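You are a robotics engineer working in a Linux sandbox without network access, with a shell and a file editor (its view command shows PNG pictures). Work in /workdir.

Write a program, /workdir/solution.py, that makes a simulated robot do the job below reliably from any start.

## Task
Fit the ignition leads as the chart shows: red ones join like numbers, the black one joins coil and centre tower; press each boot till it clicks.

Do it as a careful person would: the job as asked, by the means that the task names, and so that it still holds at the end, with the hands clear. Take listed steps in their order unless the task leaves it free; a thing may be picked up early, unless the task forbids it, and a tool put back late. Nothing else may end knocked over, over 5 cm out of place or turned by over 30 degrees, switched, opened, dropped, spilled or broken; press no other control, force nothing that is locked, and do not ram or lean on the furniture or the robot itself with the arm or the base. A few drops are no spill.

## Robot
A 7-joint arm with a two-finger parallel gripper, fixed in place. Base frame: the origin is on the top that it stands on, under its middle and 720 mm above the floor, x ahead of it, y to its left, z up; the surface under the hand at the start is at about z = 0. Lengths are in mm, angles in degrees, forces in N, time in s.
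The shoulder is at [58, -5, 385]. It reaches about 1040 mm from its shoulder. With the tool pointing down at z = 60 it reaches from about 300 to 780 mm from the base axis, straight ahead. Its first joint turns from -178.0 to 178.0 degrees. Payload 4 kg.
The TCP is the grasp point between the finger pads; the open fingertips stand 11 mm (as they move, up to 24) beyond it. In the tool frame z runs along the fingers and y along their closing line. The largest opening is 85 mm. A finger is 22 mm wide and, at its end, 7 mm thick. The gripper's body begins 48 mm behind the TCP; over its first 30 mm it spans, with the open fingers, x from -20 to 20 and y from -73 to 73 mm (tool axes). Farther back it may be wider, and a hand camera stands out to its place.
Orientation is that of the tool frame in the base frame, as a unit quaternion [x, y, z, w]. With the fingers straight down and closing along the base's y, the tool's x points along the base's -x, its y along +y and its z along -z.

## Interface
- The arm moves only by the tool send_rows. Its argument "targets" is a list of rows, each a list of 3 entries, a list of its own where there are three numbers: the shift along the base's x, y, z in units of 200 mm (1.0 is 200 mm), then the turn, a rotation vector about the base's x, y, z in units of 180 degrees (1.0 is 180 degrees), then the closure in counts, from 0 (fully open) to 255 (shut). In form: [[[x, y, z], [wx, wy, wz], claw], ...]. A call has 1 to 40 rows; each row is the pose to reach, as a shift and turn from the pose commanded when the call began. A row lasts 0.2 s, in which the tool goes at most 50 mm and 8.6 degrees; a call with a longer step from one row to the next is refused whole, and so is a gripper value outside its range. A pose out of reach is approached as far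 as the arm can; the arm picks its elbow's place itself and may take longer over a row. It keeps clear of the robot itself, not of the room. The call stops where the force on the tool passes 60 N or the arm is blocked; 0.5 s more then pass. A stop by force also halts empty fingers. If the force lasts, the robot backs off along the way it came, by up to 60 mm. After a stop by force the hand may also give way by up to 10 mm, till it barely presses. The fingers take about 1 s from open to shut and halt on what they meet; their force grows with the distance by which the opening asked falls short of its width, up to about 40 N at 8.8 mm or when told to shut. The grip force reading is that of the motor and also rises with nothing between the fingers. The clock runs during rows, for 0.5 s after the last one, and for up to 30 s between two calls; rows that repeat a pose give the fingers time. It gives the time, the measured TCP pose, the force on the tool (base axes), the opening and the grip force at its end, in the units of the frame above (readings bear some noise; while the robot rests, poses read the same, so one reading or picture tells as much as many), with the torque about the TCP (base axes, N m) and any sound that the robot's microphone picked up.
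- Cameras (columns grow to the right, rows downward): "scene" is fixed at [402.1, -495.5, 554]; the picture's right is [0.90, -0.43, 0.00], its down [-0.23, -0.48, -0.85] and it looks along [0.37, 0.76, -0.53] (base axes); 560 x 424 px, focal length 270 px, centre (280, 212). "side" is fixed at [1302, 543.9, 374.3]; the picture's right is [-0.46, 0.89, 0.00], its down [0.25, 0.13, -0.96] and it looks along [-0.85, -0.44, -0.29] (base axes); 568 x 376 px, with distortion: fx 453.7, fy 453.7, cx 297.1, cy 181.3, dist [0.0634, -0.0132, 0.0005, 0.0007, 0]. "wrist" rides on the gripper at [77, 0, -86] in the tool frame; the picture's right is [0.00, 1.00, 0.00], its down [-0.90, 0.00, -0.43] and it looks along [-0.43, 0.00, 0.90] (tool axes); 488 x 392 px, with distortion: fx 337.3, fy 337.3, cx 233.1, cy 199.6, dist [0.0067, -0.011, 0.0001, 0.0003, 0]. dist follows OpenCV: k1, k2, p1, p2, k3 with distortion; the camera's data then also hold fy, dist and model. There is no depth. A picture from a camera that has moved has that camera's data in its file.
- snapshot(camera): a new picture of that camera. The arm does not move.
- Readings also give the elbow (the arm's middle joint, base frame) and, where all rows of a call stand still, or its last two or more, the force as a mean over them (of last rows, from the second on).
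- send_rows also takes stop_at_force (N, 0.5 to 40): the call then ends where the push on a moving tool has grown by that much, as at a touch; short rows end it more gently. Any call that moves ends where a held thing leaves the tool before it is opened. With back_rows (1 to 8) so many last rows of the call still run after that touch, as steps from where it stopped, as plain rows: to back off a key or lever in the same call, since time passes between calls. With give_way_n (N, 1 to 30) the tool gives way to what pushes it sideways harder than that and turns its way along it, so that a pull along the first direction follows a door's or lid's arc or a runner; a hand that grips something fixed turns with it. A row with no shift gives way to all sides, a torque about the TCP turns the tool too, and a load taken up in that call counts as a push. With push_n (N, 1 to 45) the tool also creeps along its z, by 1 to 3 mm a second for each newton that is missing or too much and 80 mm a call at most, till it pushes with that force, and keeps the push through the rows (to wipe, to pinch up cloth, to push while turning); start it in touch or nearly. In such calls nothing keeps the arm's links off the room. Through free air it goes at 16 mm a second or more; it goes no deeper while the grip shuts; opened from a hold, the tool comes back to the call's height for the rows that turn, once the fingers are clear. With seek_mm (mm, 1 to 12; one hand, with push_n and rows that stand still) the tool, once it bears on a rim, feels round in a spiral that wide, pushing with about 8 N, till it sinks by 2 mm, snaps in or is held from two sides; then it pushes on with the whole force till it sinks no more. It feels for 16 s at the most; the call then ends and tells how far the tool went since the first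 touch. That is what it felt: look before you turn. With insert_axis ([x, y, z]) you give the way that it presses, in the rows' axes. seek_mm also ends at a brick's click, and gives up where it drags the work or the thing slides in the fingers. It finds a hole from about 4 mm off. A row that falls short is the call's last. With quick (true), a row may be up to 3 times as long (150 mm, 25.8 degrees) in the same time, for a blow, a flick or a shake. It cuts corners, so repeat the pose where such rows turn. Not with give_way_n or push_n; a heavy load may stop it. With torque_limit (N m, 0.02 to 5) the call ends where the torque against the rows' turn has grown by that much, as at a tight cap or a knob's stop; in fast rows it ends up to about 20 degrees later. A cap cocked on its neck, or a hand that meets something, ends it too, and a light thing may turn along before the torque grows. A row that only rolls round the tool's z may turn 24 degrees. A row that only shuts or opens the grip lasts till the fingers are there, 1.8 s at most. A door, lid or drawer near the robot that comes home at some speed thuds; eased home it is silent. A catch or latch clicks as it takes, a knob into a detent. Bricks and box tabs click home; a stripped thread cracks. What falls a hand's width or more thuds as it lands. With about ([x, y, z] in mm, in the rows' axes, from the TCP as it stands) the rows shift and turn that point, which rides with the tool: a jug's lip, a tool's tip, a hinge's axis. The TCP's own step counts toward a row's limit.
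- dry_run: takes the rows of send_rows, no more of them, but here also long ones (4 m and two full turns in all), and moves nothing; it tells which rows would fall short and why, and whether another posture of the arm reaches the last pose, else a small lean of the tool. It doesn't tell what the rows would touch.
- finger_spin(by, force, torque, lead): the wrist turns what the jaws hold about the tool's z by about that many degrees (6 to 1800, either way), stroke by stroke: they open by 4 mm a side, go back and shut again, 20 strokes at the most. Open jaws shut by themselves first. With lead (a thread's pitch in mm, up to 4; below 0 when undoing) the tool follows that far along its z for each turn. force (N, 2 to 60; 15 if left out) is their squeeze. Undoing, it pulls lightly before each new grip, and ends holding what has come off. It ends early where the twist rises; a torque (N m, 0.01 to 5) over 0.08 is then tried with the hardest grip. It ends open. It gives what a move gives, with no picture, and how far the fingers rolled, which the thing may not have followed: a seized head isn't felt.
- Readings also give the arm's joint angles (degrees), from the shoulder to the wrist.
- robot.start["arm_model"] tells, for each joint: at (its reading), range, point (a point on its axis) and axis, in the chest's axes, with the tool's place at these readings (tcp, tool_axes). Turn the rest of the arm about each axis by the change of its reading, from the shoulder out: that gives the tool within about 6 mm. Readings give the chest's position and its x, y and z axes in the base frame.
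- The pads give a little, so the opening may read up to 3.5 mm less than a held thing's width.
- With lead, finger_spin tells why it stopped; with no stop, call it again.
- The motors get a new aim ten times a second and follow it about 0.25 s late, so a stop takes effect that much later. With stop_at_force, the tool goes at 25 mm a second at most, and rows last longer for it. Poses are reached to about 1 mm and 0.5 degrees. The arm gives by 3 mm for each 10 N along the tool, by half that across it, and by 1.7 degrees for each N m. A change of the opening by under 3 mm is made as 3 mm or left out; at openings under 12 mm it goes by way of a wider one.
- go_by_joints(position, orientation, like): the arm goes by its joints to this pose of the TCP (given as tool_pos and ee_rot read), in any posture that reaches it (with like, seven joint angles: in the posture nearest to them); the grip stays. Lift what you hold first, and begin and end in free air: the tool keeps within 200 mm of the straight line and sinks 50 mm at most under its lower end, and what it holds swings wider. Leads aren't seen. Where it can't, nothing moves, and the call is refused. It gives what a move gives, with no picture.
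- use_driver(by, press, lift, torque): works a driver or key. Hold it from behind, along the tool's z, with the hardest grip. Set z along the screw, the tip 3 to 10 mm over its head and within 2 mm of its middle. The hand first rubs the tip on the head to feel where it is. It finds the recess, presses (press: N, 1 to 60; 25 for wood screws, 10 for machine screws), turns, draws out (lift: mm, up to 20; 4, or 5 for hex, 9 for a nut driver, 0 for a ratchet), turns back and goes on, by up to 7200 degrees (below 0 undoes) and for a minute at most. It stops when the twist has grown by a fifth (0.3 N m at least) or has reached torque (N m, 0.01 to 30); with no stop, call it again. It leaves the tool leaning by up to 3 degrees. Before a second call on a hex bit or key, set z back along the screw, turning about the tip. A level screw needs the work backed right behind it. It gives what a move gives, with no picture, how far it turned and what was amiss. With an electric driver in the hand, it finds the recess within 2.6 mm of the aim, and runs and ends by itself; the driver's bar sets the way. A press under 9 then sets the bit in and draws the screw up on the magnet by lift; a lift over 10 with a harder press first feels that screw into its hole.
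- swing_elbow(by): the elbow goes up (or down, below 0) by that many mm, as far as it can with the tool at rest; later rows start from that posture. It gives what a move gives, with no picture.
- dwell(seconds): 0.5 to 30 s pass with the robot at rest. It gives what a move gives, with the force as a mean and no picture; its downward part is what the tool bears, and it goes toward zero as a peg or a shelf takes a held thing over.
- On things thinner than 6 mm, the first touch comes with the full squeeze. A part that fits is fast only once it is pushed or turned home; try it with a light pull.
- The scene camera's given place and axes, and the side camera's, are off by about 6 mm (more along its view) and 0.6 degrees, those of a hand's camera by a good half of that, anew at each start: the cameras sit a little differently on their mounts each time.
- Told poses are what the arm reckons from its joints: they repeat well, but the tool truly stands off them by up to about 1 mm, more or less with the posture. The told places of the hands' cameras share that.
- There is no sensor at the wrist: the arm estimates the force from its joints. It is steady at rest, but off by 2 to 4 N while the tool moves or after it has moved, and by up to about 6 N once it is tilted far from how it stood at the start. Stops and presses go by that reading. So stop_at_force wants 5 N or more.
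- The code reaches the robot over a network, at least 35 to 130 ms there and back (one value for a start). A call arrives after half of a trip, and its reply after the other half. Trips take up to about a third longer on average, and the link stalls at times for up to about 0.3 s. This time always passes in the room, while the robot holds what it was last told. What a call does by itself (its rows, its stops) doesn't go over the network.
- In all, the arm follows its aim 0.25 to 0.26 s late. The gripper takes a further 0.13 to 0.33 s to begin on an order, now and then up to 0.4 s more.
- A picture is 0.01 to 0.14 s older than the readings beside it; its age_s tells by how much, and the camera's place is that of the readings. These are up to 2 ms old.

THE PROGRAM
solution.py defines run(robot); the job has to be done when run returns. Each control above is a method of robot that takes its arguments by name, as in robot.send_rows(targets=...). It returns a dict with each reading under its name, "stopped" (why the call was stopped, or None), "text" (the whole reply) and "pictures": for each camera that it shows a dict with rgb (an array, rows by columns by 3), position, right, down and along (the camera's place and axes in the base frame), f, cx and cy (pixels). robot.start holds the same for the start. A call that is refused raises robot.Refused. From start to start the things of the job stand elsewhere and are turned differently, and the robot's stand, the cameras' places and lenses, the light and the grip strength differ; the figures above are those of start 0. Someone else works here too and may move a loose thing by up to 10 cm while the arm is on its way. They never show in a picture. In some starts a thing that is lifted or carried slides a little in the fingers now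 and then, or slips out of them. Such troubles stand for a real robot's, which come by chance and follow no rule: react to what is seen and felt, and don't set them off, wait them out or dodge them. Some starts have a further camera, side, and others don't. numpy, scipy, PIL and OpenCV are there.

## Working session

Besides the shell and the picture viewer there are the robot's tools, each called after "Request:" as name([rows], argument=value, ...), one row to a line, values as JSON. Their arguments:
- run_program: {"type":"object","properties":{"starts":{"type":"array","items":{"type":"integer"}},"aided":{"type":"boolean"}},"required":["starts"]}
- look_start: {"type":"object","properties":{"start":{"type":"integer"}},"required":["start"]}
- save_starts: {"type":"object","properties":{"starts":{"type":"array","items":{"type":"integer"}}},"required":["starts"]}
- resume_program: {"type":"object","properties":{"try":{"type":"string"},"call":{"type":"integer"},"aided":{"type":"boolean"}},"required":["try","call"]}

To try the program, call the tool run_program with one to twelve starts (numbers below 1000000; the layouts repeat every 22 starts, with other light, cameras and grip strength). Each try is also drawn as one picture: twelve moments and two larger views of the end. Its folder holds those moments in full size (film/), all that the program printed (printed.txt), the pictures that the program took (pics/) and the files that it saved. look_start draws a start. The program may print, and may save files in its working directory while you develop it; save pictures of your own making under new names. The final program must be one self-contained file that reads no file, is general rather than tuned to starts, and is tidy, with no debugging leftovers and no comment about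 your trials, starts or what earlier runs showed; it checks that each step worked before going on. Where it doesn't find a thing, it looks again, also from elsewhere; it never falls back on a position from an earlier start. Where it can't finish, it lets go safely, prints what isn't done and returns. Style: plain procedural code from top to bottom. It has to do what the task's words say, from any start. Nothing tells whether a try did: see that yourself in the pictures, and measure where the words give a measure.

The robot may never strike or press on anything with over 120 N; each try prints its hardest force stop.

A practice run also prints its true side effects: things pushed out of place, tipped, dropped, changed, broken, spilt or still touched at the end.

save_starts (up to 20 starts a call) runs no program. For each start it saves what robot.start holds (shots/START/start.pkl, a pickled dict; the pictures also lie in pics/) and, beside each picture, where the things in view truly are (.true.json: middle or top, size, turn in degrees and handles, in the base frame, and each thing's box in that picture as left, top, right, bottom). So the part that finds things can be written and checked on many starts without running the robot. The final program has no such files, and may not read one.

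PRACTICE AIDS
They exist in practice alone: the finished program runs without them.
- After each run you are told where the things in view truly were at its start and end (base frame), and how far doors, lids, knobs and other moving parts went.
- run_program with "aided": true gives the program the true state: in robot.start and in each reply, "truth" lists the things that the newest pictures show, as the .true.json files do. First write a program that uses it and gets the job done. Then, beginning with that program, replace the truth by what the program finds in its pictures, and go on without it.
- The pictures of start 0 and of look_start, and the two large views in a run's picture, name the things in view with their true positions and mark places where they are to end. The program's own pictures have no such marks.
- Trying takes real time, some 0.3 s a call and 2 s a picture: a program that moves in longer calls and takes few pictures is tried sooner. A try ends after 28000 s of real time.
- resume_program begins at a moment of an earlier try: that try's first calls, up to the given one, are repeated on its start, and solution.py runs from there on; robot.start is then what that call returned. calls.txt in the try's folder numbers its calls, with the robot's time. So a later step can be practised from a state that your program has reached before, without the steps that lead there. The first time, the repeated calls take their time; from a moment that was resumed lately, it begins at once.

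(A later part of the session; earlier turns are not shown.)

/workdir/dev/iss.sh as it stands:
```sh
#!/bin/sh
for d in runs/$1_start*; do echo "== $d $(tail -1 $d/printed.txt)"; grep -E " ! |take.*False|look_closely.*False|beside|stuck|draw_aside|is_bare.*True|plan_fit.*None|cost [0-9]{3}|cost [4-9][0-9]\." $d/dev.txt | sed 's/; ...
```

Request:
run_program(starts=[42,64,40,62,43,34,56,29,37,26,24,67], aided=true)

```text
start 42: the program ran to its end; ended at 664 s after 429 calls; force stops 0; side effects: none; picture: runs/019_start42/film.png
truly, at the start (base frame, mm): red ignition lead middle [553.0, 19.0, -9.0]; red lead boot middle [738.0, -16.0, -137.0], turned -35.0 degrees; red lead boot middle [324.0, 94.0, 8.0], turned 66.0 degrees; red ignition lead middle [721.0, -224.0, 8.0]; red lead boot middle [885.0, -415.0, 8.0], turned -136.0 degrees; red lead boot middle [594.0, -11.0, 24.0], turned -146.0 degrees; red ignition lead middle [616.0, -99.0, 4.0]; red lead boot middle [811.0, -258.0, 8.0], turned -128.0 degrees; red lead boot middle [422.0, 62.0, 8.0], turned -130.0 degrees; red ignition lead middle [625.0, -227.0, 4.0]; red lead boot middle [804.0, -404.0, 8.0], turned -135.0 degrees; red lead boot middle [446.0, -49.0, 8.0], turned -135.0 degrees; black ignition lead middle [459.0, -104.0, 5.0]; black lead boot middle [560.0, -225.0, 8.0], turned -140.0 degrees; black lead boot middle [358.0, 16.0, 8.0], turned -140.0 degrees; lead chart middle [405.0, -452.0, 133.0], turned 134.0 degrees
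truly, at the end (base frame, mm): red ignition lead middle [437.0, -254.0, 237.0]; red lead boot middle [494.0, -290.0, 99.0], turned 146.0 degrees; red lead boot middle [373.0, -202.0, 119.0], turned -18.0 degrees; red ignition lead middle [504.0, -285.0, 221.0]; red lead boot middle [595.0, -392.0, 99.0], turned -27.0 degrees; red lead boot middle [406.0, -169.0, 119.0], turned 78.0 degrees; red ignition lead middle [545.0, -327.0, 215.0]; red lead boot middle [646.0, -443.0, 99.0], turned -17.0 degrees; red lead boot middle [439.0, -202.0, 119.0], turned 78.0 degrees; red ignition lead middle [479.0, -289.0, 236.0]; red lead boot middle [545.0, -341.0, 99.0], turned -109.0 degrees; red lead boot middle [406.0, -235.0, 119.0], turned -18.0 degrees; black ignition lead middle [355.0, -153.0, 212.0]; black lead boot middle [405.0, -202.0, 128.0], turned -90.0 degrees; black lead boot middle [304.0, -99.0, 136.0], turned 133.0 degrees
All five leads are fitted.
fitted 10 misses 0 time 663.9

start 64: the program ran to its end; ended at 684 s after 465 calls; force stops 0; side effects: none; picture: runs/019_start64/film.png
truly, at the start (base frame, mm): red ignition lead middle [553.0, 19.0, -9.0]; red lead boot middle [738.0, -16.0, -137.0], turned -35.0 degrees; red lead boot middle [324.0, 94.0, 8.0], turned 66.0 degrees; red ignition lead middle [721.0, -224.0, 8.0]; red lead boot middle [885.0, -415.0, 8.0], turned -136.0 degrees; red lead boot middle [594.0, -11.0, 24.0], turned -146.0 degrees; red ignition lead middle [616.0, -99.0, 4.0]; red lead boot middle [811.0, -258.0, 8.0], turned -128.0 degrees; red lead boot middle [422.0, 62.0, 8.0], turned -130.0 degrees; red ignition lead middle [625.0, -227.0, 4.0]; red lead boot middle [804.0, -404.0, 8.0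], turned -135.0 degrees; red lead boot middle [446.0, -49.0, 8.0], turned -135.0 degrees; black ignition lead middle [459.0, -105.0, 5.0]; black lead boot middle [560.0, -225.0, 8.0], turned -140.0 degrees; black lead boot middle [358.0, 16.0, 8.0], turned -140.0 degrees; lead chart middle [405.0, -452.0, 133.0], turned 134.0 degrees
truly, at the end (base frame, mm): red ignition lead middle [438.0, -255.0, 237.0]; red lead boot middle [494.0, -290.0, 99.0], turned 152.0 degrees; red lead boot middle [373.0, -202.0, 119.0], turned -18.0 degrees; red ignition lead middle [503.0, -285.0, 221.0]; red lead boot middle [595.0, -392.0, 99.0], turned -49.0 degrees; red lead boot middle [406.0, -169.0, 119.0], turned 67.0 degrees; red ignition lead middle [546.0, -327.0, 215.0]; red lead boot middle [646.0, -443.0, 99.0], turned -17.0 degrees; red lead boot middle [439.0, -203.0, 119.0], turned 78.0 degrees; red ignition lead middle [478.0, -289.0, 236.0]; red lead boot middle [544.0, -341.0, 99.0], turned -113.0 degrees; red lead boot middle [406.0, -236.0, 119.0], turned -36.0 degrees; black ignition lead middle [355.0, -154.0, 211.0]; black lead boot middle [405.0, -202.0, 127.0], turned -91.0 degrees; black lead boot middle [304.0, -100.0, 136.0], turned 116.0 degrees
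All five leads are fitted.
fitted 10 misses 1 time 683.5

start 40: the program ran to its end; ended at 715 s after 435 calls; force stops 0; side effects: none; picture: runs/019_start40/film.png
truly, at the start (base frame, mm): red ignition lead middle [603.0, -102.0, 4.0]; red lead boot middle [783.0, -278.0, 8.0], turned -134.0 degrees; red lead boot middle [423.0, 74.0, 8.0], turned -134.0 degrees; red ignition lead middle [629.0, -194.0, 4.0]; red lead boot middle [812.0, -367.0, 8.0], turned -134.0 degrees; red lead boot middle [447.0, -20.0, 8.0], turned -134.0 degrees; red ignition lead middle [475.0, -158.0, 4.0]; red lead boot middle [636.0, -352.0, 8.0], turned -140.0 degrees; red lead boot middle [322.0, 42.0, 8.0], turned -143.0 degrees; red ignition lead middle [549.0, -216.0, 8.0]; red lead boot middle [738.0, -383.0, 8.0], turned -133.0 degrees; red lead boot middle [345.0, -71.0, 23.0], turned -110.0 degrees; black ignition lead middle [431.0, -162.0, 5.0]; black lead boot middle [546.0, -269.0, 8.0], turned -133.0 degrees; black lead boot middle [316.0, -55.0, 8.0], turned -133.0 degrees; lead chart middle [336.0, -466.0, 133.0], turned 134.0 degrees
truly, at the end (base frame, mm): red ignition lead middle [393.0, -290.0, 238.0]; red lead boot middle [458.0, -325.0, 99.0], turned -123.0 degrees; red lead boot middle [337.0, -238.0, 119.0], turned 18.0 degrees; red ignition lead middle [505.0, -362.0, 215.0]; red lead boot middle [611.0, -478.0, 99.0], turned -93.0 degrees; red lead boot middle [404.0, -238.0, 119.0], turned -33.0 degrees; red ignition lead middle [462.0, -322.0, 221.0]; red lead boot middle [560.0, -427.0, 99.0], turned -104.0 degrees; red lead boot middle [371.0, -205.0, 119.0], turned 31.0 degrees; red ignition lead middle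 [437.0, -330.0, 236.0]; red lead boot middle [509.0, -377.0, 99.0], turned -110.0 degrees; red lead boot middle [370.0, -271.0, 119.0], turned -16.0 degrees; black ignition lead middle [319.0, -190.0, 211.0]; black lead boot middle [370.0, -238.0, 127.0], turned -100.0 degrees; black lead boot middle [269.0, -135.0, 135.0], turned 106.0 degrees
All five leads are fitted.
fitted 10 misses 0 time 714.7

start 62: the program ran to its end; ended at 710 s after 460 calls; force stops 0; side effects: none; picture: runs/019_start62/film.png
truly, at the start (base frame, mm): red ignition lead middle [603.0, -102.0, 4.0]; red lead boot middle [783.0, -278.0, 8.0], turned -134.0 degrees; red lead boot middle [423.0, 74.0, 8.0], turned -134.0 degrees; red ignition lead middle [629.0, -194.0, 4.0]; red lead boot middle [812.0, -367.0, 8.0], turned -134.0 degrees; red lead boot middle [447.0, -20.0, 8.0], turned -134.0 degrees; red ignition lead middle [475.0, -158.0, 4.0]; red lead boot middle [636.0, -352.0, 8.0], turned -140.0 degrees; red lead boot middle [322.0, 42.0, 8.0], turned -143.0 degrees; red ignition lead middle [549.0, -216.0, 8.0]; red lead boot middle [738.0, -383.0, 8.0], turned -133.0 degrees; red lead boot middle [345.0, -71.0, 23.0], turned -110.0 degrees; black ignition lead middle [431.0, -162.0, 5.0]; black lead boot middle [546.0, -269.0, 8.0], turned -133.0 degrees; black lead boot middle [316.0, -55.0, 8.0], turned -133.0 degrees; lead chart middle [336.0, -466.0, 133.0], turned 134.0 degrees
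truly, at the end (base frame, mm): red ignition lead middle [393.0, -289.0, 237.0]; red lead boot middle [458.0, -325.0, 99.0], turned -122.0 degrees; red lead boot middle [337.0, -238.0, 119.0], turned -15.0 degrees; red ignition lead middle [505.0, -362.0, 215.0]; red lead boot middle [611.0, -478.0, 99.0], turned -92.0 degrees; red lead boot middle [404.0, -238.0, 119.0], turned -34.0 degrees; red ignition lead middle [461.0, -323.0, 221.0]; red lead boot middle [560.0, -427.0, 99.0], turned -102.0 degrees; red lead boot middle [370.0, -206.0, 119.0], turned -2.0 degrees; red ignition lead middle [437.0, -331.0, 236.0]; red lead boot middle [509.0, -376.0, 99.0], turned -113.0 degrees; red lead boot middle [370.0, -271.0, 120.0], turned -1.0 degrees; black ignition lead middle [317.0, -189.0, 210.0]; black lead boot middle [268.0, -135.0, 135.0], turned -102.0 degrees; black lead boot middle [369.0, -238.0, 127.0], turned 91.0 degrees
All five leads are fitted.
fitted 10 misses 1 time 709.9

start 43: the program ran to its end; ended at 1082 s after 682 calls; force stops 0; side effects: none; picture: runs/019_start43/film.png
truly, at the start (base frame, mm): red ignition lead middle [484.0, 276.0, 9.0]; red lead boot middle [272.0, 141.0, 9.0], turned 125.0 degrees; red lead boot middle [711.0, 385.0, 8.0], turned -66.0 degrees; red ignition lead middle [452.0, 133.0, 4.0]; red lead boot middle [287.0, -58.0, 8.0], turned 139.0 degrees; red lead boot middle [624.0, 316.0, 8.0], turned 133.0 degrees; red ignition lead middle [519.0, 273.0, 4.0]; red lead boot middle [346.0, 90.0, 8.0], turned 132.0 degrees; red lead boot middle [692.0, 455.0, 8.0], turned 131.0 degrees; red ignition lead middle [367.0, 211.0, 4.0]; red lead boot middle [178.0, 44.0, 8.0], turned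 131.0 degrees; red lead boot middle [559.0, 375.0, 8.0], turned 130.0 degrees; black ignition lead middle [509.0, 365.0, 5.0]; black lead boot middle [393.0, 259.0, 8.0], turned 132.0 degrees; black lead boot middle [625.0, 470.0, 8.0], turned 132.0 degrees
truly, at the end (base frame, mm): red ignition lead middle [289.0, 275.0, 215.0]; red lead boot middle [159.0, 168.0, 100.0], turned 157.0 degrees; red lead boot middle [399.0, 374.0, 119.0], turned 49.0 degrees; red ignition lead middle [346.0, 386.0, 237.0]; red lead boot middle [310.0, 320.0, 99.0], turned 138.0 degrees; red lead boot middle [399.0, 441.0, 119.0], turned -107.0 degrees; red ignition lead middle [325.0, 301.0, 221.0]; red lead boot middle [209.0, 218.0, 100.0], turned 77.0 degrees; red lead boot middle [432.0, 407.0, 119.0], turned 12.0 degrees; red ignition lead middle [312.0, 309.0, 230.0]; red lead boot middle [260.0, 269.0, 99.0], turned 146.0 degrees; red lead boot middle [366.0, 406.0, 119.0], turned -150.0 degrees; black ignition lead middle [448.0, 458.0, 210.0]; black lead boot middle [501.0, 510.0, 135.0], turned -123.0 degrees; black lead boot middle [399.0, 408.0, 127.0], turned -22.0 degrees
All five leads are fitted.
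fitted 10 misses 7 time 1082.0

start 34: the program ran to its end; ended at 925 s after 603 calls; force stops 0; side effects: none; picture: runs/019_start34/film.png
truly, at the start (base frame, mm): red ignition lead middle [398.0, 132.0, 4.0]; red lead boot middle [649.0, 155.0, 8.0], turned -85.0 degrees; red lead boot middle [147.0, 109.0, 8.0], turned -88.0 degrees; red ignition lead middle [531.0, 63.0, 11.0]; red lead boot middle [776.0, 106.0, 8.0], turned 90.0 degrees; red lead boot middle [300.0, -32.0, 18.0], turned -64.0 degrees; red ignition lead middle [484.0, 79.0, 4.0]; red lead boot middle [736.0, 75.0, 8.0], turned -91.0 degrees; red lead boot middle [232.0, 83.0, 8.0], turned -91.0 degrees; red ignition lead middle [651.0, 2.0, 4.0]; red lead boot middle [901.0, -27.0, 8.0], turned -96.0 degrees; red lead boot middle [400.0, 28.0, 8.0], turned -95.0 degrees; black ignition lead middle [407.0, -38.0, 10.0]; black lead boot middle [562.0, -61.0, 16.0], turned 83.0 degrees; black lead boot middle [251.0, -18.0, 8.0], turned -97.0 degrees; lead chart middle [496.0, -307.0, 133.0], turned 173.0 degrees
truly, at the end (base frame, mm): red ignition lead middle [613.0, -100.0, 215.0]; red lead boot middle [770.0, -106.0, 99.0], turned -57.0 degrees; red lead boot middle [454.0, -83.0, 119.0], turned 42.0 degrees; red ignition lead middle [462.0, -159.0, 220.0]; red lead boot middle [407.0, -129.0, 119.0], turned -110.0 degrees; red lead boot middle [554.0, -106.0, 99.0], turned -136.0 degrees; red ignition lead middle [554.0, -101.0, 222.0]; red lead boot middle [698.0, -106.0, 99.0], turned -68.0 degrees; red lead boot middle [407.0, -83.0, 119.0], turned 71.0 degrees; red ignition lead middle [543.0, -126.0, 237.0]; red lead boot middle [626.0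, -106.0, 99.0], turned -78.0 degrees; red lead boot middle [453.0, -129.0, 120.0], turned 52.0 degrees; black ignition lead middle [350.0, -119.0, 207.0]; black lead boot middle [429.0, -106.0, 127.0], turned -52.0 degrees; black lead boot middle [285.0, -106.0, 135.0], turned 106.0 degrees
All five leads are fitted.
fitted 10 misses 7 time 925.1

start 56: the program ran to its end; ended at 960 s after 593 calls; force stops 0; side effects: none; picture: runs/019_start56/film.png
truly, at the start (base frame, mm): red ignition lead middle [398.0, 132.0, 4.0]; red lead boot middle [649.0, 155.0, 8.0], turned -85.0 degrees; red lead boot middle [147.0, 109.0, 8.0], turned -88.0 degrees; red ignition lead middle [531.0, 63.0, 11.0]; red lead boot middle [776.0, 106.0, 8.0], turned 90.0 degrees; red lead boot middle [300.0, -32.0, 18.0], turned -64.0 degrees; red ignition lead middle [484.0, 79.0, 4.0]; red lead boot middle [736.0, 75.0, 8.0], turned -91.0 degrees; red lead boot middle [232.0, 83.0, 8.0], turned -91.0 degrees; red ignition lead middle [651.0, 2.0, 4.0]; red lead boot middle [901.0, -27.0, 8.0], turned -96.0 degrees; red lead boot middle [400.0, 28.0, 8.0], turned -95.0 degrees; black ignition lead middle [407.0, -38.0, 10.0]; black lead boot middle [562.0, -61.0, 16.0], turned 83.0 degrees; black lead boot middle [251.0, -18.0, 8.0], turned -97.0 degrees
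truly, at the end (base frame, mm): red ignition lead middle [542.0, -126.0, 235.0]; red lead boot middle [626.0, -106.0, 99.0], turned -58.0 degrees; red lead boot middle [453.0, -129.0, 119.0], turned -30.0 degrees; red ignition lead middle [559.0, -95.0, 222.0]; red lead boot middle [698.0, -105.0, 99.0], turned 22.0 degrees; red lead boot middle [407.0, -83.0, 119.0], turned -100.0 degrees; red ignition lead middle [612.0, -96.0, 215.0]; red lead boot middle [770.0, -105.0, 99.0], turned -57.0 degrees; red lead boot middle [454.0, -83.0, 119.0], turned -1.0 degrees; red ignition lead middle [484.0, -134.0, 237.0]; red lead boot middle [554.0, -106.0, 99.0], turned -76.0 degrees; red lead boot middle [407.0, -130.0, 120.0], turned 73.0 degrees; black ignition lead middle [355.0, -110.0, 210.0]; black lead boot middle [285.0, -105.0, 135.0], turned -37.0 degrees; black lead boot middle [429.0, -106.0, 127.0], turned 137.0 degrees
All five leads are fitted.
fitted 10 misses 5 time 960.1

start 29: the program ran to its end; ended at 662 s after 435 calls; force stops 0; side effects: none; picture: runs/019_start29/film.png
truly, at the start (base frame, mm): red ignition lead middle [488.0, -59.0, 5.0]; red lead boot middle [665.0, -235.0, 8.0], turned 39.0 degrees; red lead boot middle [280.0, 81.0, 9.0], turned -119.0 degrees; red ignition lead middle [559.0, -205.0, 4.0]; red lead boot middle [721.0, -390.0, 8.0], turned -153.0 degrees; red lead boot middle [347.0, -75.0, 8.0], turned -113.0 degrees; red ignition lead middle [506.0, -150.0, 8.0]; red lead boot middle [658.0, -350.0, 8.0], turned -141.0 degrees; red lead boot middle [362.0, 57.0, 10.0], turned -153.0 degrees; red ignition lead middle [531.0, -274.0, 4.0]; red lead boot middle [715.0, -446.0, 8.0],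 turned -133.0 degrees; red lead boot middle [346.0, -103.0, 8.0], turned -133.0 degrees; black ignition lead middle [380.0, -182.0, 5.0]; black lead boot middle [494.0, -289.0, 8.0], turned -133.0 degrees; black lead boot middle [265.0, -75.0, 8.0], turned -133.0 degrees
truly, at the end (base frame, mm): red ignition lead middle [467.0, -399.0, 216.0]; red lead boot middle [575.0, -514.0, 99.0], turned -138.0 degrees; red lead boot middle [368.0, -273.0, 119.0], turned 36.0 degrees; red ignition lead middle [425.0, -357.0, 221.0]; red lead boot middle [525.0, -462.0, 99.0], turned -103.0 degrees; red lead boot middle [335.0, -240.0, 119.0], turned -8.0 degrees; red ignition lead middle [354.0, -326.0, 236.0]; red lead boot middle [423.0, -361.0, 99.0], turned -123.0 degrees; red lead boot middle [302.0, -273.0, 119.0], turned -72.0 degrees; red ignition lead middle [401.0, -366.0, 236.0]; red lead boot middle [474.0, -412.0, 99.0], turned -113.0 degrees; red lead boot middle [335.0, -306.0, 119.0], turned 11.0 degrees; black ignition lead middle [280.0, -225.0, 211.0]; black lead boot middle [334.0, -273.0, 127.0], turned -91.0 degrees; black lead boot middle [233.0, -170.0, 135.0], turned 82.0 degrees
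All five leads are fitted.
fitted 10 misses 0 time 662.3

start 37: the program ran to its end; ended at 620 s after 428 calls; force stops 0; side effects: none; picture: runs/019_start37/film.png
truly, at the start (base frame, mm): red ignition lead middle [607.0, 147.0, 4.0]; red lead boot middle [438.0, -40.0, 8.0], turned 138.0 degrees; red lead boot middle [776.0, 334.0, 8.0], turned 138.0 degrees; red ignition lead middle [447.0, 83.0, 4.0]; red lead boot middle [241.0, -63.0, 8.0], turned 125.0 degrees; red lead boot middle [653.0, 228.0, 8.0], turned 125.0 degrees; red ignition lead middle [586.0, 272.0, 11.0]; red lead boot middle [540.0, 28.0, 9.0], turned 1.0 degrees; red lead boot middle [692.0, 497.0, 9.0], turned 146.0 degrees; red ignition lead middle [542.0, 214.0, 4.0]; red lead boot middle [357.0, 45.0, 8.0], turned 141.0 degrees; red lead boot middle [738.0, 372.0, 8.0], turned 132.0 degrees; black ignition lead middle [560.0, 266.0, 5.0]; black lead boot middle [441.0, 164.0, 8.0], turned 134.0 degrees; black lead boot middle [689.0, 355.0, 8.0], turned 122.0 degrees
truly, at the end (base frame, mm): red ignition lead middle [376.0, 274.0, 236.0]; red lead boot middle [331.0, 198.0, 99.0], turned 138.0 degrees; red lead boot middle [436.0, 337.0, 119.0], turned -127.0 degrees; red ignition lead middle [386.0, 247.0, 222.0]; red lead boot middle [280.0, 148.0, 99.0], turned 58.0 degrees; red lead boot middle [502.0, 337.0, 119.0], turned -22.0 degrees; red ignition lead middle [345.0, 202.0, 215.0]; red lead boot middle [229.0, 97.0, 99.0], turned -107.0 degrees; red lead boot middle [469.0, 304.0, 119.0], turned -102.0 degrees; red ignition lead middle [464.0, 366.0, 166.0]; red lead boot middle [470.0, 370.0, 119.0], turned 79.0 degrees; red lead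 boot middle [382.0, 250.0, 99.0], turned -1.0 degrees; black ignition lead middle [516.0, 397.0, 208.0]; black lead boot middle [572.0, 439.0, 135.0], turned 106.0 degrees; black lead boot middle [469.0, 338.0, 127.0], turned 58.0 degrees
All five leads are fitted.
fitted 10 misses 0 time 619.8

start 26: the program ran to its end; ended at 652 s after 433 calls; force stops 0; side effects: none; picture: runs/019_start26/film.png
truly, at the start (base frame, mm): red ignition lead middle [578.0, -83.0, 4.0]; red lead boot middle [761.0, -256.0, 8.0], turned -133.0 degrees; red lead boot middle [395.0, 90.0, 8.0], turned -133.0 degrees; red ignition lead middle [658.0, -289.0, 5.0]; red lead boot middle [805.0, -491.0, 9.0], turned -134.0 degrees; red lead boot middle [537.0, -69.0, 9.0], turned -150.0 degrees; red ignition lead middle [535.0, -144.0, 7.0]; red lead boot middle [731.0, -298.0, 9.0], turned -126.0 degrees; red lead boot middle [374.0, 48.0, 8.0], turned -147.0 degrees; red ignition lead middle [570.0, -271.0, 4.0]; red lead boot middle [736.0, -460.0, 8.0], turned -139.0 degrees; red lead boot middle [403.0, -81.0, 8.0], turned -139.0 degrees; black ignition lead middle [391.0, -110.0, 5.0]; black lead boot middle [493.0, -229.0, 8.0], turned -139.0 degrees; black lead boot middle [289.0, 10.0, 8.0], turned -139.0 degrees
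truly, at the end (base frame, mm): red ignition lead middle [392.0, -289.0, 237.0]; red lead boot middle [458.0, -325.0, 99.0], turned -122.0 degrees; red lead boot middle [337.0, -238.0, 119.0], turned -14.0 degrees; red ignition lead middle [464.0, -326.0, 222.0]; red lead boot middle [560.0, -427.0, 99.0], turned -83.0 degrees; red lead boot middle [370.0, -205.0, 119.0], turned 113.0 degrees; red ignition lead middle [435.0, -331.0, 236.0]; red lead boot middle [509.0, -376.0, 100.0], turned -112.0 degrees; red lead boot middle [370.0, -271.0, 119.0], turned -95.0 degrees; red ignition lead middle [504.0, -361.0, 215.0]; red lead boot middle [611.0, -478.0, 99.0], turned -92.0 degrees; red lead boot middle [403.0, -238.0, 119.0], turned -8.0 degrees; black ignition lead middle [319.0, -189.0, 211.0]; black lead boot middle [370.0, -238.0, 127.0], turned -79.0 degrees; black lead boot middle [268.0, -135.0, 135.0], turned 99.0 degrees
All five leads are fitted.
fitted 10 misses 0 time 651.7

start 24: the program ran to its end; ended at 668 s after 432 calls; force stops 0; side effects: none; picture: runs/019_start24/film.png
truly, at the start (base frame, mm): red ignition lead middle [577.0, -151.0, 4.0]; red lead boot middle [757.0, -327.0, 8.0], turned -134.0 degrees; red lead boot middle [397.0, 26.0, 8.0], turned -134.0 degrees; red ignition lead middle [574.0, -244.0, 6.0]; red lead boot middle [684.0, -464.0, 23.0], turned -142.0 degrees; red lead boot middle [414.0, -51.0, 8.0], turned -137.0 degrees; red ignition lead middle [435.0, -186.0, 10.0]; red lead boot middle [611.0, -366.0, 9.0], turned 52.0 degrees; red lead boot middle [271.0, 4.0, 8.0], turned -140.0 degrees; red ignition lead middle [530.0, -295.0, 4.0]; red lead boot middle [700.0, -482.0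, 8.0], turned -138.0 degrees; red lead boot middle [358.0, -112.0, 8.0], turned -137.0 degrees; black ignition lead middle [376.0, -175.0, 5.0]; black lead boot middle [489.0, -285.0, 8.0], turned -134.0 degrees; black lead boot middle [263.0, -66.0, 8.0], turned -134.0 degrees; lead chart middle [246.0, -480.0, 133.0], turned 136.0 degrees
truly, at the end (base frame, mm): red ignition lead middle [356.0, -326.0, 237.0]; red lead boot middle [423.0, -361.0, 99.0], turned -123.0 degrees; red lead boot middle [302.0, -273.0, 119.0], turned -17.0 degrees; red ignition lead middle [428.0, -357.0, 222.0]; red lead boot middle [524.0, -463.0, 99.0], turned -158.0 degrees; red lead boot middle [335.0, -240.0, 119.0], turned 133.0 degrees; red ignition lead middle [400.0, -367.0, 237.0]; red lead boot middle [474.0, -412.0, 99.0], turned 159.0 degrees; red lead boot middle [335.0, -306.0, 119.0], turned 50.0 degrees; red ignition lead middle [469.0, -397.0, 214.0]; red lead boot middle [575.0, -513.0, 99.0], turned -93.0 degrees; red lead boot middle [368.0, -273.0, 119.0], turned -8.0 degrees; black ignition lead middle [286.0, -224.0, 210.0]; black lead boot middle [233.0, -170.0, 135.0], turned -78.0 degrees; black lead boot middle [335.0, -273.0, 127.0], turned 99.0 degrees
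All five leads are fitted.
fitted 10 misses 0 time 667.8

start 67: the program ran to its end; ended at 772 s after 488 calls; force stops 0; side effects: none; picture: runs/019_start67/film.png
truly, at the start (base frame, mm): red ignition lead middle [556.0, -132.0, 4.0]; red lead boot middle [734.0, -310.0, 8.0], turned -135.0 degrees; red lead boot middle [378.0, 46.0, 8.0], turned -135.0 degrees; red ignition lead middle [592.0, -225.0, 4.0]; red lead boot middle [772.0, -401.0, 8.0], turned -134.0 degrees; red lead boot middle [411.0, -48.0, 8.0], turned -134.0 degrees; red ignition lead middle [463.0, -135.0, 4.0]; red lead boot middle [638.0, -317.0, 8.0], turned -136.0 degrees; red lead boot middle [288.0, 46.0, 8.0], turned -136.0 degrees; red ignition lead middle [526.0, -256.0, 4.0]; red lead boot middle [701.0, -436.0, 8.0], turned -136.0 degrees; red lead boot middle [350.0, -75.0, 8.0], turned -136.0 degrees; black ignition lead middle [368.0, -162.0, 5.0]; black lead boot middle [480.0, -273.0, 8.0], turned -135.0 degrees; black lead boot middle [257.0, -51.0, 8.0], turned -135.0 degrees
truly, at the end (base frame, mm): red ignition lead middle [357.0, -325.0, 237.0]; red lead boot middle [423.0, -361.0, 99.0], turned -122.0 degrees; red lead boot middle [302.0, -273.0, 119.0], turned -38.0 degrees; red ignition lead middle [429.0, -359.0, 222.0]; red lead boot middle [524.0, -462.0, 99.0], turned -37.0 degrees; red lead boot middle [335.0, -240.0, 120.0], turned 88.0 degrees; red ignition lead middle [400.0, -366.0, 236.0]; red lead boot middle [474.0, -412.0, 99.0], turned -113.0 degrees; red lead boot middle [335.0, -306.0, 119.0], turned -18.0 degrees; red ignition lead middle [470.0, -397.0, 215.0]; red lead boot middle [575.0, -513.0, 99.0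], turned -93.0 degrees; red lead boot middle [368.0, -273.0, 119.0], turned -10.0 degrees; black ignition lead middle [286.0, -224.0, 210.0]; black lead boot middle [233.0, -170.0, 135.0], turned -57.0 degrees; black lead boot middle [335.0, -273.0, 127.0], turned 89.0 degrees
All five leads are fitted.
fitted 10 misses 2 time 772.0
```

```bash
cd /workdir && cp -r src dev/src_v4 && sed -i 's/| cut -c1/| sed "s,; the commanded pose.*got,,; s,the force on the tool changed by as much as was asked,FORCE," | grep -v "joint 4 at" | cut -c1/; s/beside|stuck/beside|stuck|swing|cable grip/' dev/iss.sh && dev/iss.sh 019 170
```

```text
== runs/019_start24 fitted 10 misses 0 time 667.8
== runs/019_start26 fitted 10 misses 0 time 651.7
== runs/019_start29 fitted 10 misses 0 time 662.3
== runs/019_start34 fitted 10 misses 7 time 925.1
 244.6   ! stopped in row 2: the held thing left the tool [] [ 2.1 -0.4  1.5] [42.1 69.  19.4 95.1 -2.6 61.6 72.5] [  95.2 -177.8   32. ]
 244.6 take [pic 36] False w 0.0 miss [0.5 0.5 0.9] held [13.1 -0.  33.9] 35.1
 336.6 plan_fit [pic 51] centre tower mouth [ 99. 164. 131.] slant 55 roll -9 depth 4.5 open 30 head 100 trail -165 e0 long 0 grasp 1238.3 cost 1617.6
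 363.5 plan_fit [pic 58] centre tower mouth [ 99. 164. 132.] slant 55 roll 17 depth 4.5 open 30 head 100 trail -165 e0 long 0 grasp 1113.4 cost 1204.2
 377.0 plan_fit [pic 62] centre tower mouth [-149.  -47.   11.] slant 35 roll 24 depth 4.5 open 30 head 90 trail -145 e0 long 0 grasp 53.9 cost 73.3
 389.2 plan_fit [pic 65] centre tower mouth [-149.  -47.   12.] slant 25 roll 24 depth 4.5 open 30 head 70 trail -165 e0 long 0 grasp 35.6 cost 42.1
 410.9   ! stopped in row 3: FORCE [] [ 1.8  0.2 -1.1] [ 40.   65.6  39.8 119.2  15.4 -13.4 -39.1] [-127.   -64.9   41.1]
 410.9 take [pic 68] False w 30.0 miss [ 4.7 -2.2 -6.9] held [ 4.8  0.  35.1] 55.0
 441.9 plan_fit [pic 75] centre tower mouth [ 99. 166. 130.] slant 55 roll 10 depth 4.5 open 30 head 100 trail -165 e0 long 0 grasp 2262.2 cost 2532.9
 468.4 plan_fit [pic 82] centre tower mouth [-148.  -46.    9.] slant 25 roll 23 depth 4.5 open 30 head 70 trail -165 e0 long 0 grasp 53.5 cost 58.5
 493.9 plan_fit [pic 89] centre tower mouth [-148.  -47.   10.] slant 25 roll 24 depth 4.5 open 30 head 70 trail -165 e0 long 0 grasp 48.1 cost 53.2
 518.0   ! stopped in row 4: FORCE [] [-0.2  0.2 -2.7] [ 38.7  65.3  37.6 118.8   7.3 -12.6 -30.3] [-125.7  -64.4   37. ]
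 522.1 draw_aside [pic 92] [-0.1 -1.  -0. ]
 525.7   ! stopped in row 3: the held thing left the tool [] [ 0.5 -0.9 -2.4] [ 41.   59.1  38.6 119.4   7.5  -6.8 -29. ] [-125.9  -79.6   76.1]
 542.1 plan_fit [pic 96] centre tower mouth [-149.  -71.    8.] slant 25 roll 12 depth 4.5 open 23 head 120 trail -165 e1 long 0 grasp 32.9 cost 45.4
 556.0 plan_fit [pic 99] centre tower mouth [-150.  -71.    8.] slant 25 roll 12 depth 4.5 open 23 head 70 trail -165 e0 long 0 grasp 32.4 cost 44.9
== runs/019_start37 fitted 10 misses 0 time 619.8
== runs/019_start40 fitted 10 misses 0 time 714.7
 327.0 draw_aside [pic 43] [-0.1  1.   0. ]
 379.6   ! None ['row 10 (row 10: joint 5, 6 at its end ; short by 15.0 mm and 5.0 degrees)'] [-1.9 -0.4  1.6] [ -61.    46.5  -45.3   34.9 -175.  -117.4  -63.4] [-108.1 
 438.6   ! None ['row 1 (row 1: joint 6, 7 at its end ; short by 12.0 mm and 1.0 degrees)'] [-1.7 -0.6  0.8] [ -45.3   59.6 -101.8   94.4 -121.6 -117.5  175.5] [  66.2 -1
== runs/019_start42 fitted 10 misses 0 time 663.9
== runs/019_start43 fitted 10 misses 7 time 1082.0
  63.9 draw_aside [pic 13] [ 0.2  1.  -0. ]
  65.0   ! stopped in row 2: FORCE [] [-1.2  0.6  2. ] [  62.6   74.8   40.6   96.6  -36.6   73.7 -146.3] [-266.3  -82.    29.7]
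  65.0 take [pic 13] False w 20.9 miss [ 1.3 -0.4 -3.9] held 0.0 0.0
 110.7   ! stopped in row 4: FORCE [] [-2.2  0.5  3.5] [  52.9   67.1   36.5  107.2  -43.2   63.8 -130.3] [-270.8  -84.6   35.2]
 115.0 draw_aside [pic 20] [-0.2 -1.   0. ]
 116.2   ! stopped in row 3: FORCE [] [-1.3  2.4  3.1] [  50.    67.1   37.3  106.6  -41.6   64.5 -128.2] [-275.2 -106.9   39.3]
 116.2 take [pic 20] False w 20.9 miss [ 5.6  0.6 -9.2] held 0.0 0.0
 298.4   ! stopped in row 4: FORCE [] [-2.3  0.6  0.9] [  54.9   74.3   39.4   96.7  -38.6   76.1 -136. ] [-270.2  -91.2   34.1]
 302.8 draw_aside [pic 46] [-0.2 -1.   0. ]
 304.0   ! stopped in row 3: FORCE [] [-2.   1.8  0.7] [  52.4   74.6   39.8   96.2  -37.5   76.1 -134.2] [-273.3 -110.7   34.1]
 304.0 take [pic 46] False w 20.9 miss [ 5.6  1.4 -6. ] held [10.1 -0.  33.3] 44.6
 357.2   ! stopped in row 4: FORCE [] [-2.1  0.2  1.1] [  50.6   62.6   22.   107.1  -21.6   51.  -156. ] [-273.5 -100.9   30.7]
 361.7 draw_aside [pic 55] [ 0.1  1.  -0. ]
 362.9   ! stopped in row 2: FORCE [] [-1.2  0.1  1.1] [  52.9   62.4   21.4  107.2  -22.6   51.5 -157.5] [-271.6  -81.1   32.1]
 362.9 take [pic 55] False w 20.2 miss [ 2.8 -0.4 -4.1] held [10.1 -0.  33.3] 44.6
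 422.2   ! stopped in row 4: FORCE [] [-1.5  0.7  1.9] [  42.1   68.3   18.5   96.5  -22.9   66.7 -151.6] [-269.5  -86.1   33.2]
 426.6 draw_aside [pic 65] [-0.2 -1.   0. ]
 427.9   ! stopped in row 3: FORCE [] [-2.8  3.3  2. ] [  40.    68.5   18.9   96.   -22.2   67.5 -149.5] [-272.6 -101.    34.9]
 427.9 take [pic 65] False w 20.5 miss [ 5.4  5.1 -6.5] held [10.1 -0.  33.3] 44.6
 565.4 take [pic 86] False w 13.0 miss [ 0.7 -1.2 -0.4] held [ 9.4  0.  33.3] 44.9
 604.9 draw_aside [pic 93] [ 0.1  1.  -0. ]
 745.4   ! stopped in row 8: the held thing left the tool [] [-1.7  1.4  0.4] [ 45.4  50.9  42.4  94.9 -61.4  75.6 -62.7] [ -43.8 -109.4  178.4]
== runs/019_start56 fitted 10 misses 5 time 960.1
 100.2 plan_fit [pic 18] tower 4 mouth [ 113. -189.   -4.] slant 35 roll -0 depth 4.5 open 30 head 50 trail -171 e0 long 0 grasp 42.8 cost 69.6
 114.7 plan_fit [pic 21] tower 4 mouth [ 110. -182.    8.] slant 25 roll -0 depth 6.5 open 30 head 50 trail -171 e0 long 0 grasp 11.8 cost 62.0
 308.1 plan_fit [pic 44] centre tower mouth [203. -90.   8.] slant 25 roll -12 depth 4.5 open 30 head 70 trail -165 e0 long 0 grasp 29.3 cost 139.8
 320.4 plan_fit [pic 47] centre tower mouth [203. -90.   8.] slant 25 roll -12 depth 4.5 open 30 head 50 trail -165 e1 long 0 grasp 22.7 cost 73.2
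 521.0 plan_fit [pic 70] None
 535.1 plan_fit [pic 73] None
 548.0 plan_fit [pic 77] None
 560.7 plan_fit [pic 80] None
 560.7 plan_swing [pic 80] cost 7.8 swing -22 grip [-79.  -4. 160.] z [-0.5  0.7 -0.5] end [-95. -75. 170.] tail [73. 15. 79.]
 571.6   cable grip w 5.5 [pic 81]
 642.6 look_closely [pic 91] False score 0.77 moved [0. 0. 0.] open 30 err [ 1.2 -0.7 -1.1] tilt 53 true 125
 660.0 plan_fit [pic 95] tower 2 mouth [ 36.  42. 226.] slant 35 roll -42 depth 6.5 open 30 head 90 trail 175 e0 long 0 grasp 37.1 cost 45.7
 674.5 plan_fit [pic 98] tower 2 mouth [ 36.  42. 227.] slant 15 roll -27 depth 6.5 open 30 head 110 trail 175 e0 long 0 grasp 34.8 cost 47.5
 689.3 look_closely [pic 100] False score 0.77 moved [0. 0. 0.] open 30 err [ 1.1 -0.7 -1. ] tilt 51 true 125
 706.1 plan_fit [pic 104] tower 2 mouth [ 36.  42. 226.] slant 25 roll -36 depth 6.5 open 23 head 100 trail 175 e0 long 0 grasp 38.1 cost 44.8
 720.6 plan_fit [pic 107] tower 2 mouth [ 36.  42. 226.] slant 25 roll -36 depth 6.5 open 30 head 110 trail 175 e0 long 0 grasp 30.4 cost 40.3
 720.6 plan_swing [pic 107] cost 3.5 swing -23 grip [-64. -93. 169.] z [-0.5  0.6 -0.6] end [-117. -164.  180.] tail [  4.  13. 191.]
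 732.4   cable grip w 5.5 [pic 108]
== runs/019_start62 fitted 10 misses 1 time 709.9
 310.5 draw_aside [pic 44] [-0.1  1.   0. ]
 311.7   ! stopped in row 2: FORCE [] [-0.6 -0.4  0.9] [-13.6  58.2  24.3 101.9 -67.5  17.7  48.6] [-146.6  -81.9   31.1]
 311.7 take [pic 44] False w 20.9 miss [ 0.9 -0.7 -3.9] held [ 5.2 -0.  35.2] 55.2
== runs/019_start64 fitted 10 misses 1 time 683.5
 250.7 press [pic 37] beside -5.4:-2,1,14
 255.2 press [pic 38] beside -3.7:-4,0,14
 497.9   ! stopped in row 5: the held thing left the tool [] [ 0.9  1.5 -1.8] [ -6.   71.2  37.8  50.  -24.6  50.9  21.2] [-317.6 -152.   109.6]
== runs/019_start67 fitted 10 misses 2 time 772.0
 324.4   ! None ['row 5 (row 5: joint 2, 7 at its end ; short by 5.0 mm and 6.0 degrees)'] [1.  2.5 0.9] [  29.8  126.1  143.1  109.5  -74.3  110.9 -175.2] [   2.4 -101.8
 450.8 take [pic 59] False w 6.8 miss [-0.2  0.1  0.1] held [ 9.4 -0.  33.8] 44.9
```

```bash
cd /workdir && ls && wc -l src/*.py && cat build.sh && cat dev/hook.py
```

```text
__pycache__
build.sh
dev
m.png
m2.png
m_scene.png
m_side.png
m_wrist.png
mont.py
pics
runs
shots
solution.py
src
start0
truth.txt
  316 src/a_base.py
   51 src/b_board.py
  326 src/c_leads.py
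  276 src/d_plan.py
  347 src/e_work.py
 1316 total
#!/bin/sh
cd /workdir
if [ "$1" = final ]; then cat src/[a-y]_*.py > solution.py; else cat src/[a-y]_*.py dev/hook.py $1 > solution.py; fi
python -m py_compile solution.py && wc -l solution.py


# ---- development logging
import pickle as _pk, time as _t
np.set_printoptions(suppress=True, precision=1, linewidth=200)
_LOG = []
_F = open("dev.txt", "w"); _LF = open("log.pkl", "wb")
def _say(*a): print(*a, file=_F, flush=True)
def _r(x): return np.round(np.asarray(x, float), 1)
_TRUTH = [None]
def _true_boots(job):
    return [t for t in (_TRUTH[0] or []) if "boot" in t["name"]]
def _near(job, c):
    T = _true_boots(job)
    if not T: return None
    return min(T, key=lambda t: norm(np.array(t["centre"]) - c))
def snap(job):
    o = job.robot.snapshot(camera="wrist"); p = o["pictures"]["wrist"]; _TRUTH[0] = o.get("truth")
    _LOG.append(dict(p, P=job.at, R=job.at_r, truth=o.get("truth"), t=job.reply["time_s"], opening=job.opening))
    _pk.dump(_LOG[-1], _LF); _LF.flush()
    return as_view(p)
def _wrap(name, after, before=None):
    f = globals()[name]
    def g(*a, **k):
        if before: before(*a)
        t = _t.process_time(); n = len(_LOG); out = f(*a, **k)
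        job = a[0]
        try: msg = after(out, *a)
        except Exception as e: msg = "log error %r" % e
        if msg is not None: _say("%6.1f %s [pic %d, cpu %.1f] %s" % (job.reply["time_s"], name, len(_LOG) - 1, _t.process_time() - t, msg))
        return out
    globals()[name] = g
_nr = note_reply
def note_reply(job, reply):
    ok = _nr(job, reply)
    if not ok or ("heard" in reply["text"] and not job.heard):
        _say("%6.1f   !" % reply["time_s"], reply["stopped"], [l[:200] for l in reply["text"].split("\n") if "reach" in l or "heard" in l], _r(job.force), _r(job.joints), _r(to_board(job, job.at)) if hasattr(job, "axes") else "")
    return ok
_STATES = []
def _scene(out, job, views):
    ids = [next(k for k in range(len(_LOG) - 1, -1, -1) if _LOG[k]["rgb"] is v.rgb) for v in views]
    _STATES.append(dict(kind="scene", pic=len(_LOG), n=len(views), ids=ids, fitted=set(job.fitted), leads=out.leads, high=out.high, joints=job.joints, p=job.p, r=job.r, failures=list(job.failures)))
    return "scene %d high %d" % (len([s for s in _STATES if s["kind"] == "scene"]) - 1, len(out.high)) + "".join("\n        %s %.0f " % (l.colour, l.cost) + " | ".join("%s %.2f %s z%.2f" % (e.on or "", e.score, to_board(job, e.mouth).round(), e.axis[2]) for e in l.ends) for l in out.leads)
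def _dump(job, *a): _pk.dump(({k: v for k, v in vars(job).items() if k not in ("robot", "reply")}, _STATES), open("states.pkl", "wb"))
_wrap("read_scene", _scene, _dump)
_wrap("calibrate", lambda o, job, v: "%s %s %.2f %s" % (o, job.origin, job.yaw, job.mount_error))
_wrap("plan_fit", lambda o, job, *a: "None" if not o else "%s mouth %s slant %d roll %.0f depth %.1f open %d head %d trail %d e%d long %d grasp %.1f cost %.1f" % (o.name, to_board(job, o.grasp.boot.mouth).round(), o.grasp.slant, np.degrees(np.arcsin(o.grasp.r[2, 1])), o.grasp.depth, o.grasp.opening, o.heading, o.trail, o.early, o.grasp.long_way, o.grasp.cost, o.cost))
_WAS = [None]
def _close(o, job, scene, grasp):
    b = grasp.boot; c = b.mouth - 25 * b.axis; t = _near(job, c)
    return "%s score %.2f moved %s open %d" % (o, b.score, _r(b.mouth - _WAS[0]), grasp.opening) + (" err %s tilt %.0f true %d" % (_r(c - t["centre"]), np.degrees(np.arccos(abs(b.axis[2]))), t["tilt"]) if t else "")
_wrap("look_closely", _close, lambda job, scene, grasp: _WAS.__setitem__(0, grasp.boot.mouth.copy()))
def _held(job, where):
    snap(job)
    t = _near(job, job.at); a = np.radians(job.slant); c = job.mouth - 25 * np.array([np.cos(a), 0, np.sin(a)])
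    _STATES.append(dict(kind="held", where=where, pic=len(_LOG) - 1, mouth=job.mouth, slant=job.slant))
    return " w %.1f" % job.reply["width"] + (" true-model centre %s tilt %d" % (_r((np.array(t["centre"]) - job.at) @ job.at_r - c), t["tilt"]) if t else "")
_wrap("take", lambda o, job, g: "%s w %.1f miss %s held %s %.1f" % (o, job.reply["width"], _r((job.at - g.p) @ g.r), _r(getattr(job, "mouth", 0)), getattr(job, "slant", 0)))
_NUDGES = []
_nu = nudge
def nudge(job, p):
    out = _nu(job, p); _NUDGES.append((job.at.copy(), job.force.copy(), job.heard)); return out
def _pre_press(job, seat):
    _NUDGES.clear(); _say("%6.1f   above [pic %d]" % (job.reply["time_s"], len(_LOG)), _held(job, "above"))
_wrap("press", lambda o, job, s: "%s " % o + " ".join("%.1f:%d,%d,%d%s" % (s[2] + SEATED - p[2], *(f - _NUDGES[0][1]), "*" * h) for p, f, h in _NUDGES[1:]), _pre_press)
_wrap("plan_swing", lambda o, job, sc, lead: "cost %.1f swing %.0f grip %s z %s end %s tail %s" % (o.cost, o.swing, to_board(job, o.way[1][0]).round(), _r(o.way[1][1][:, 2] @ job.axes), to_board(job, o.way[-2][0]).round(), to_board(job, lead.cable[-1]).round()))
_sf = set_fingers
def set_fingers(job, opening):
    was = job.opening; _sf(job, opening)
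    if was == 45 and opening == 0: _say("%6.1f   cable grip w %.1f [pic %d]" % (job.reply["time_s"], job.reply["width"], len(_LOG))); snap(job)
_MISS = [0]
def _missed(o, *a):
    _MISS[0] += not o
_wrap("fit_next", _missed)
_wrap("fetch_tail", lambda o, *a: "")
_wrap("put_back", lambda o, *a: "")
_wrap("draw_aside", lambda o, job, g: "%s" % _r(g.free_side @ job.axes))
_wrap("is_bare", lambda o, job, v, name: "%s %s" % (name, o) if o is not False else None)
_JOB = []
_fb = find_board
def find_board(job):
    _JOB.append(job); return _fb(job)
_run = run
def run(robot):
    try: _run(robot)
    finally:
        job = _JOB[0]
        _dump(job)
        print("fitted", len(job.fitted), "misses", _MISS[0], "time", job.reply["time_s"])
```

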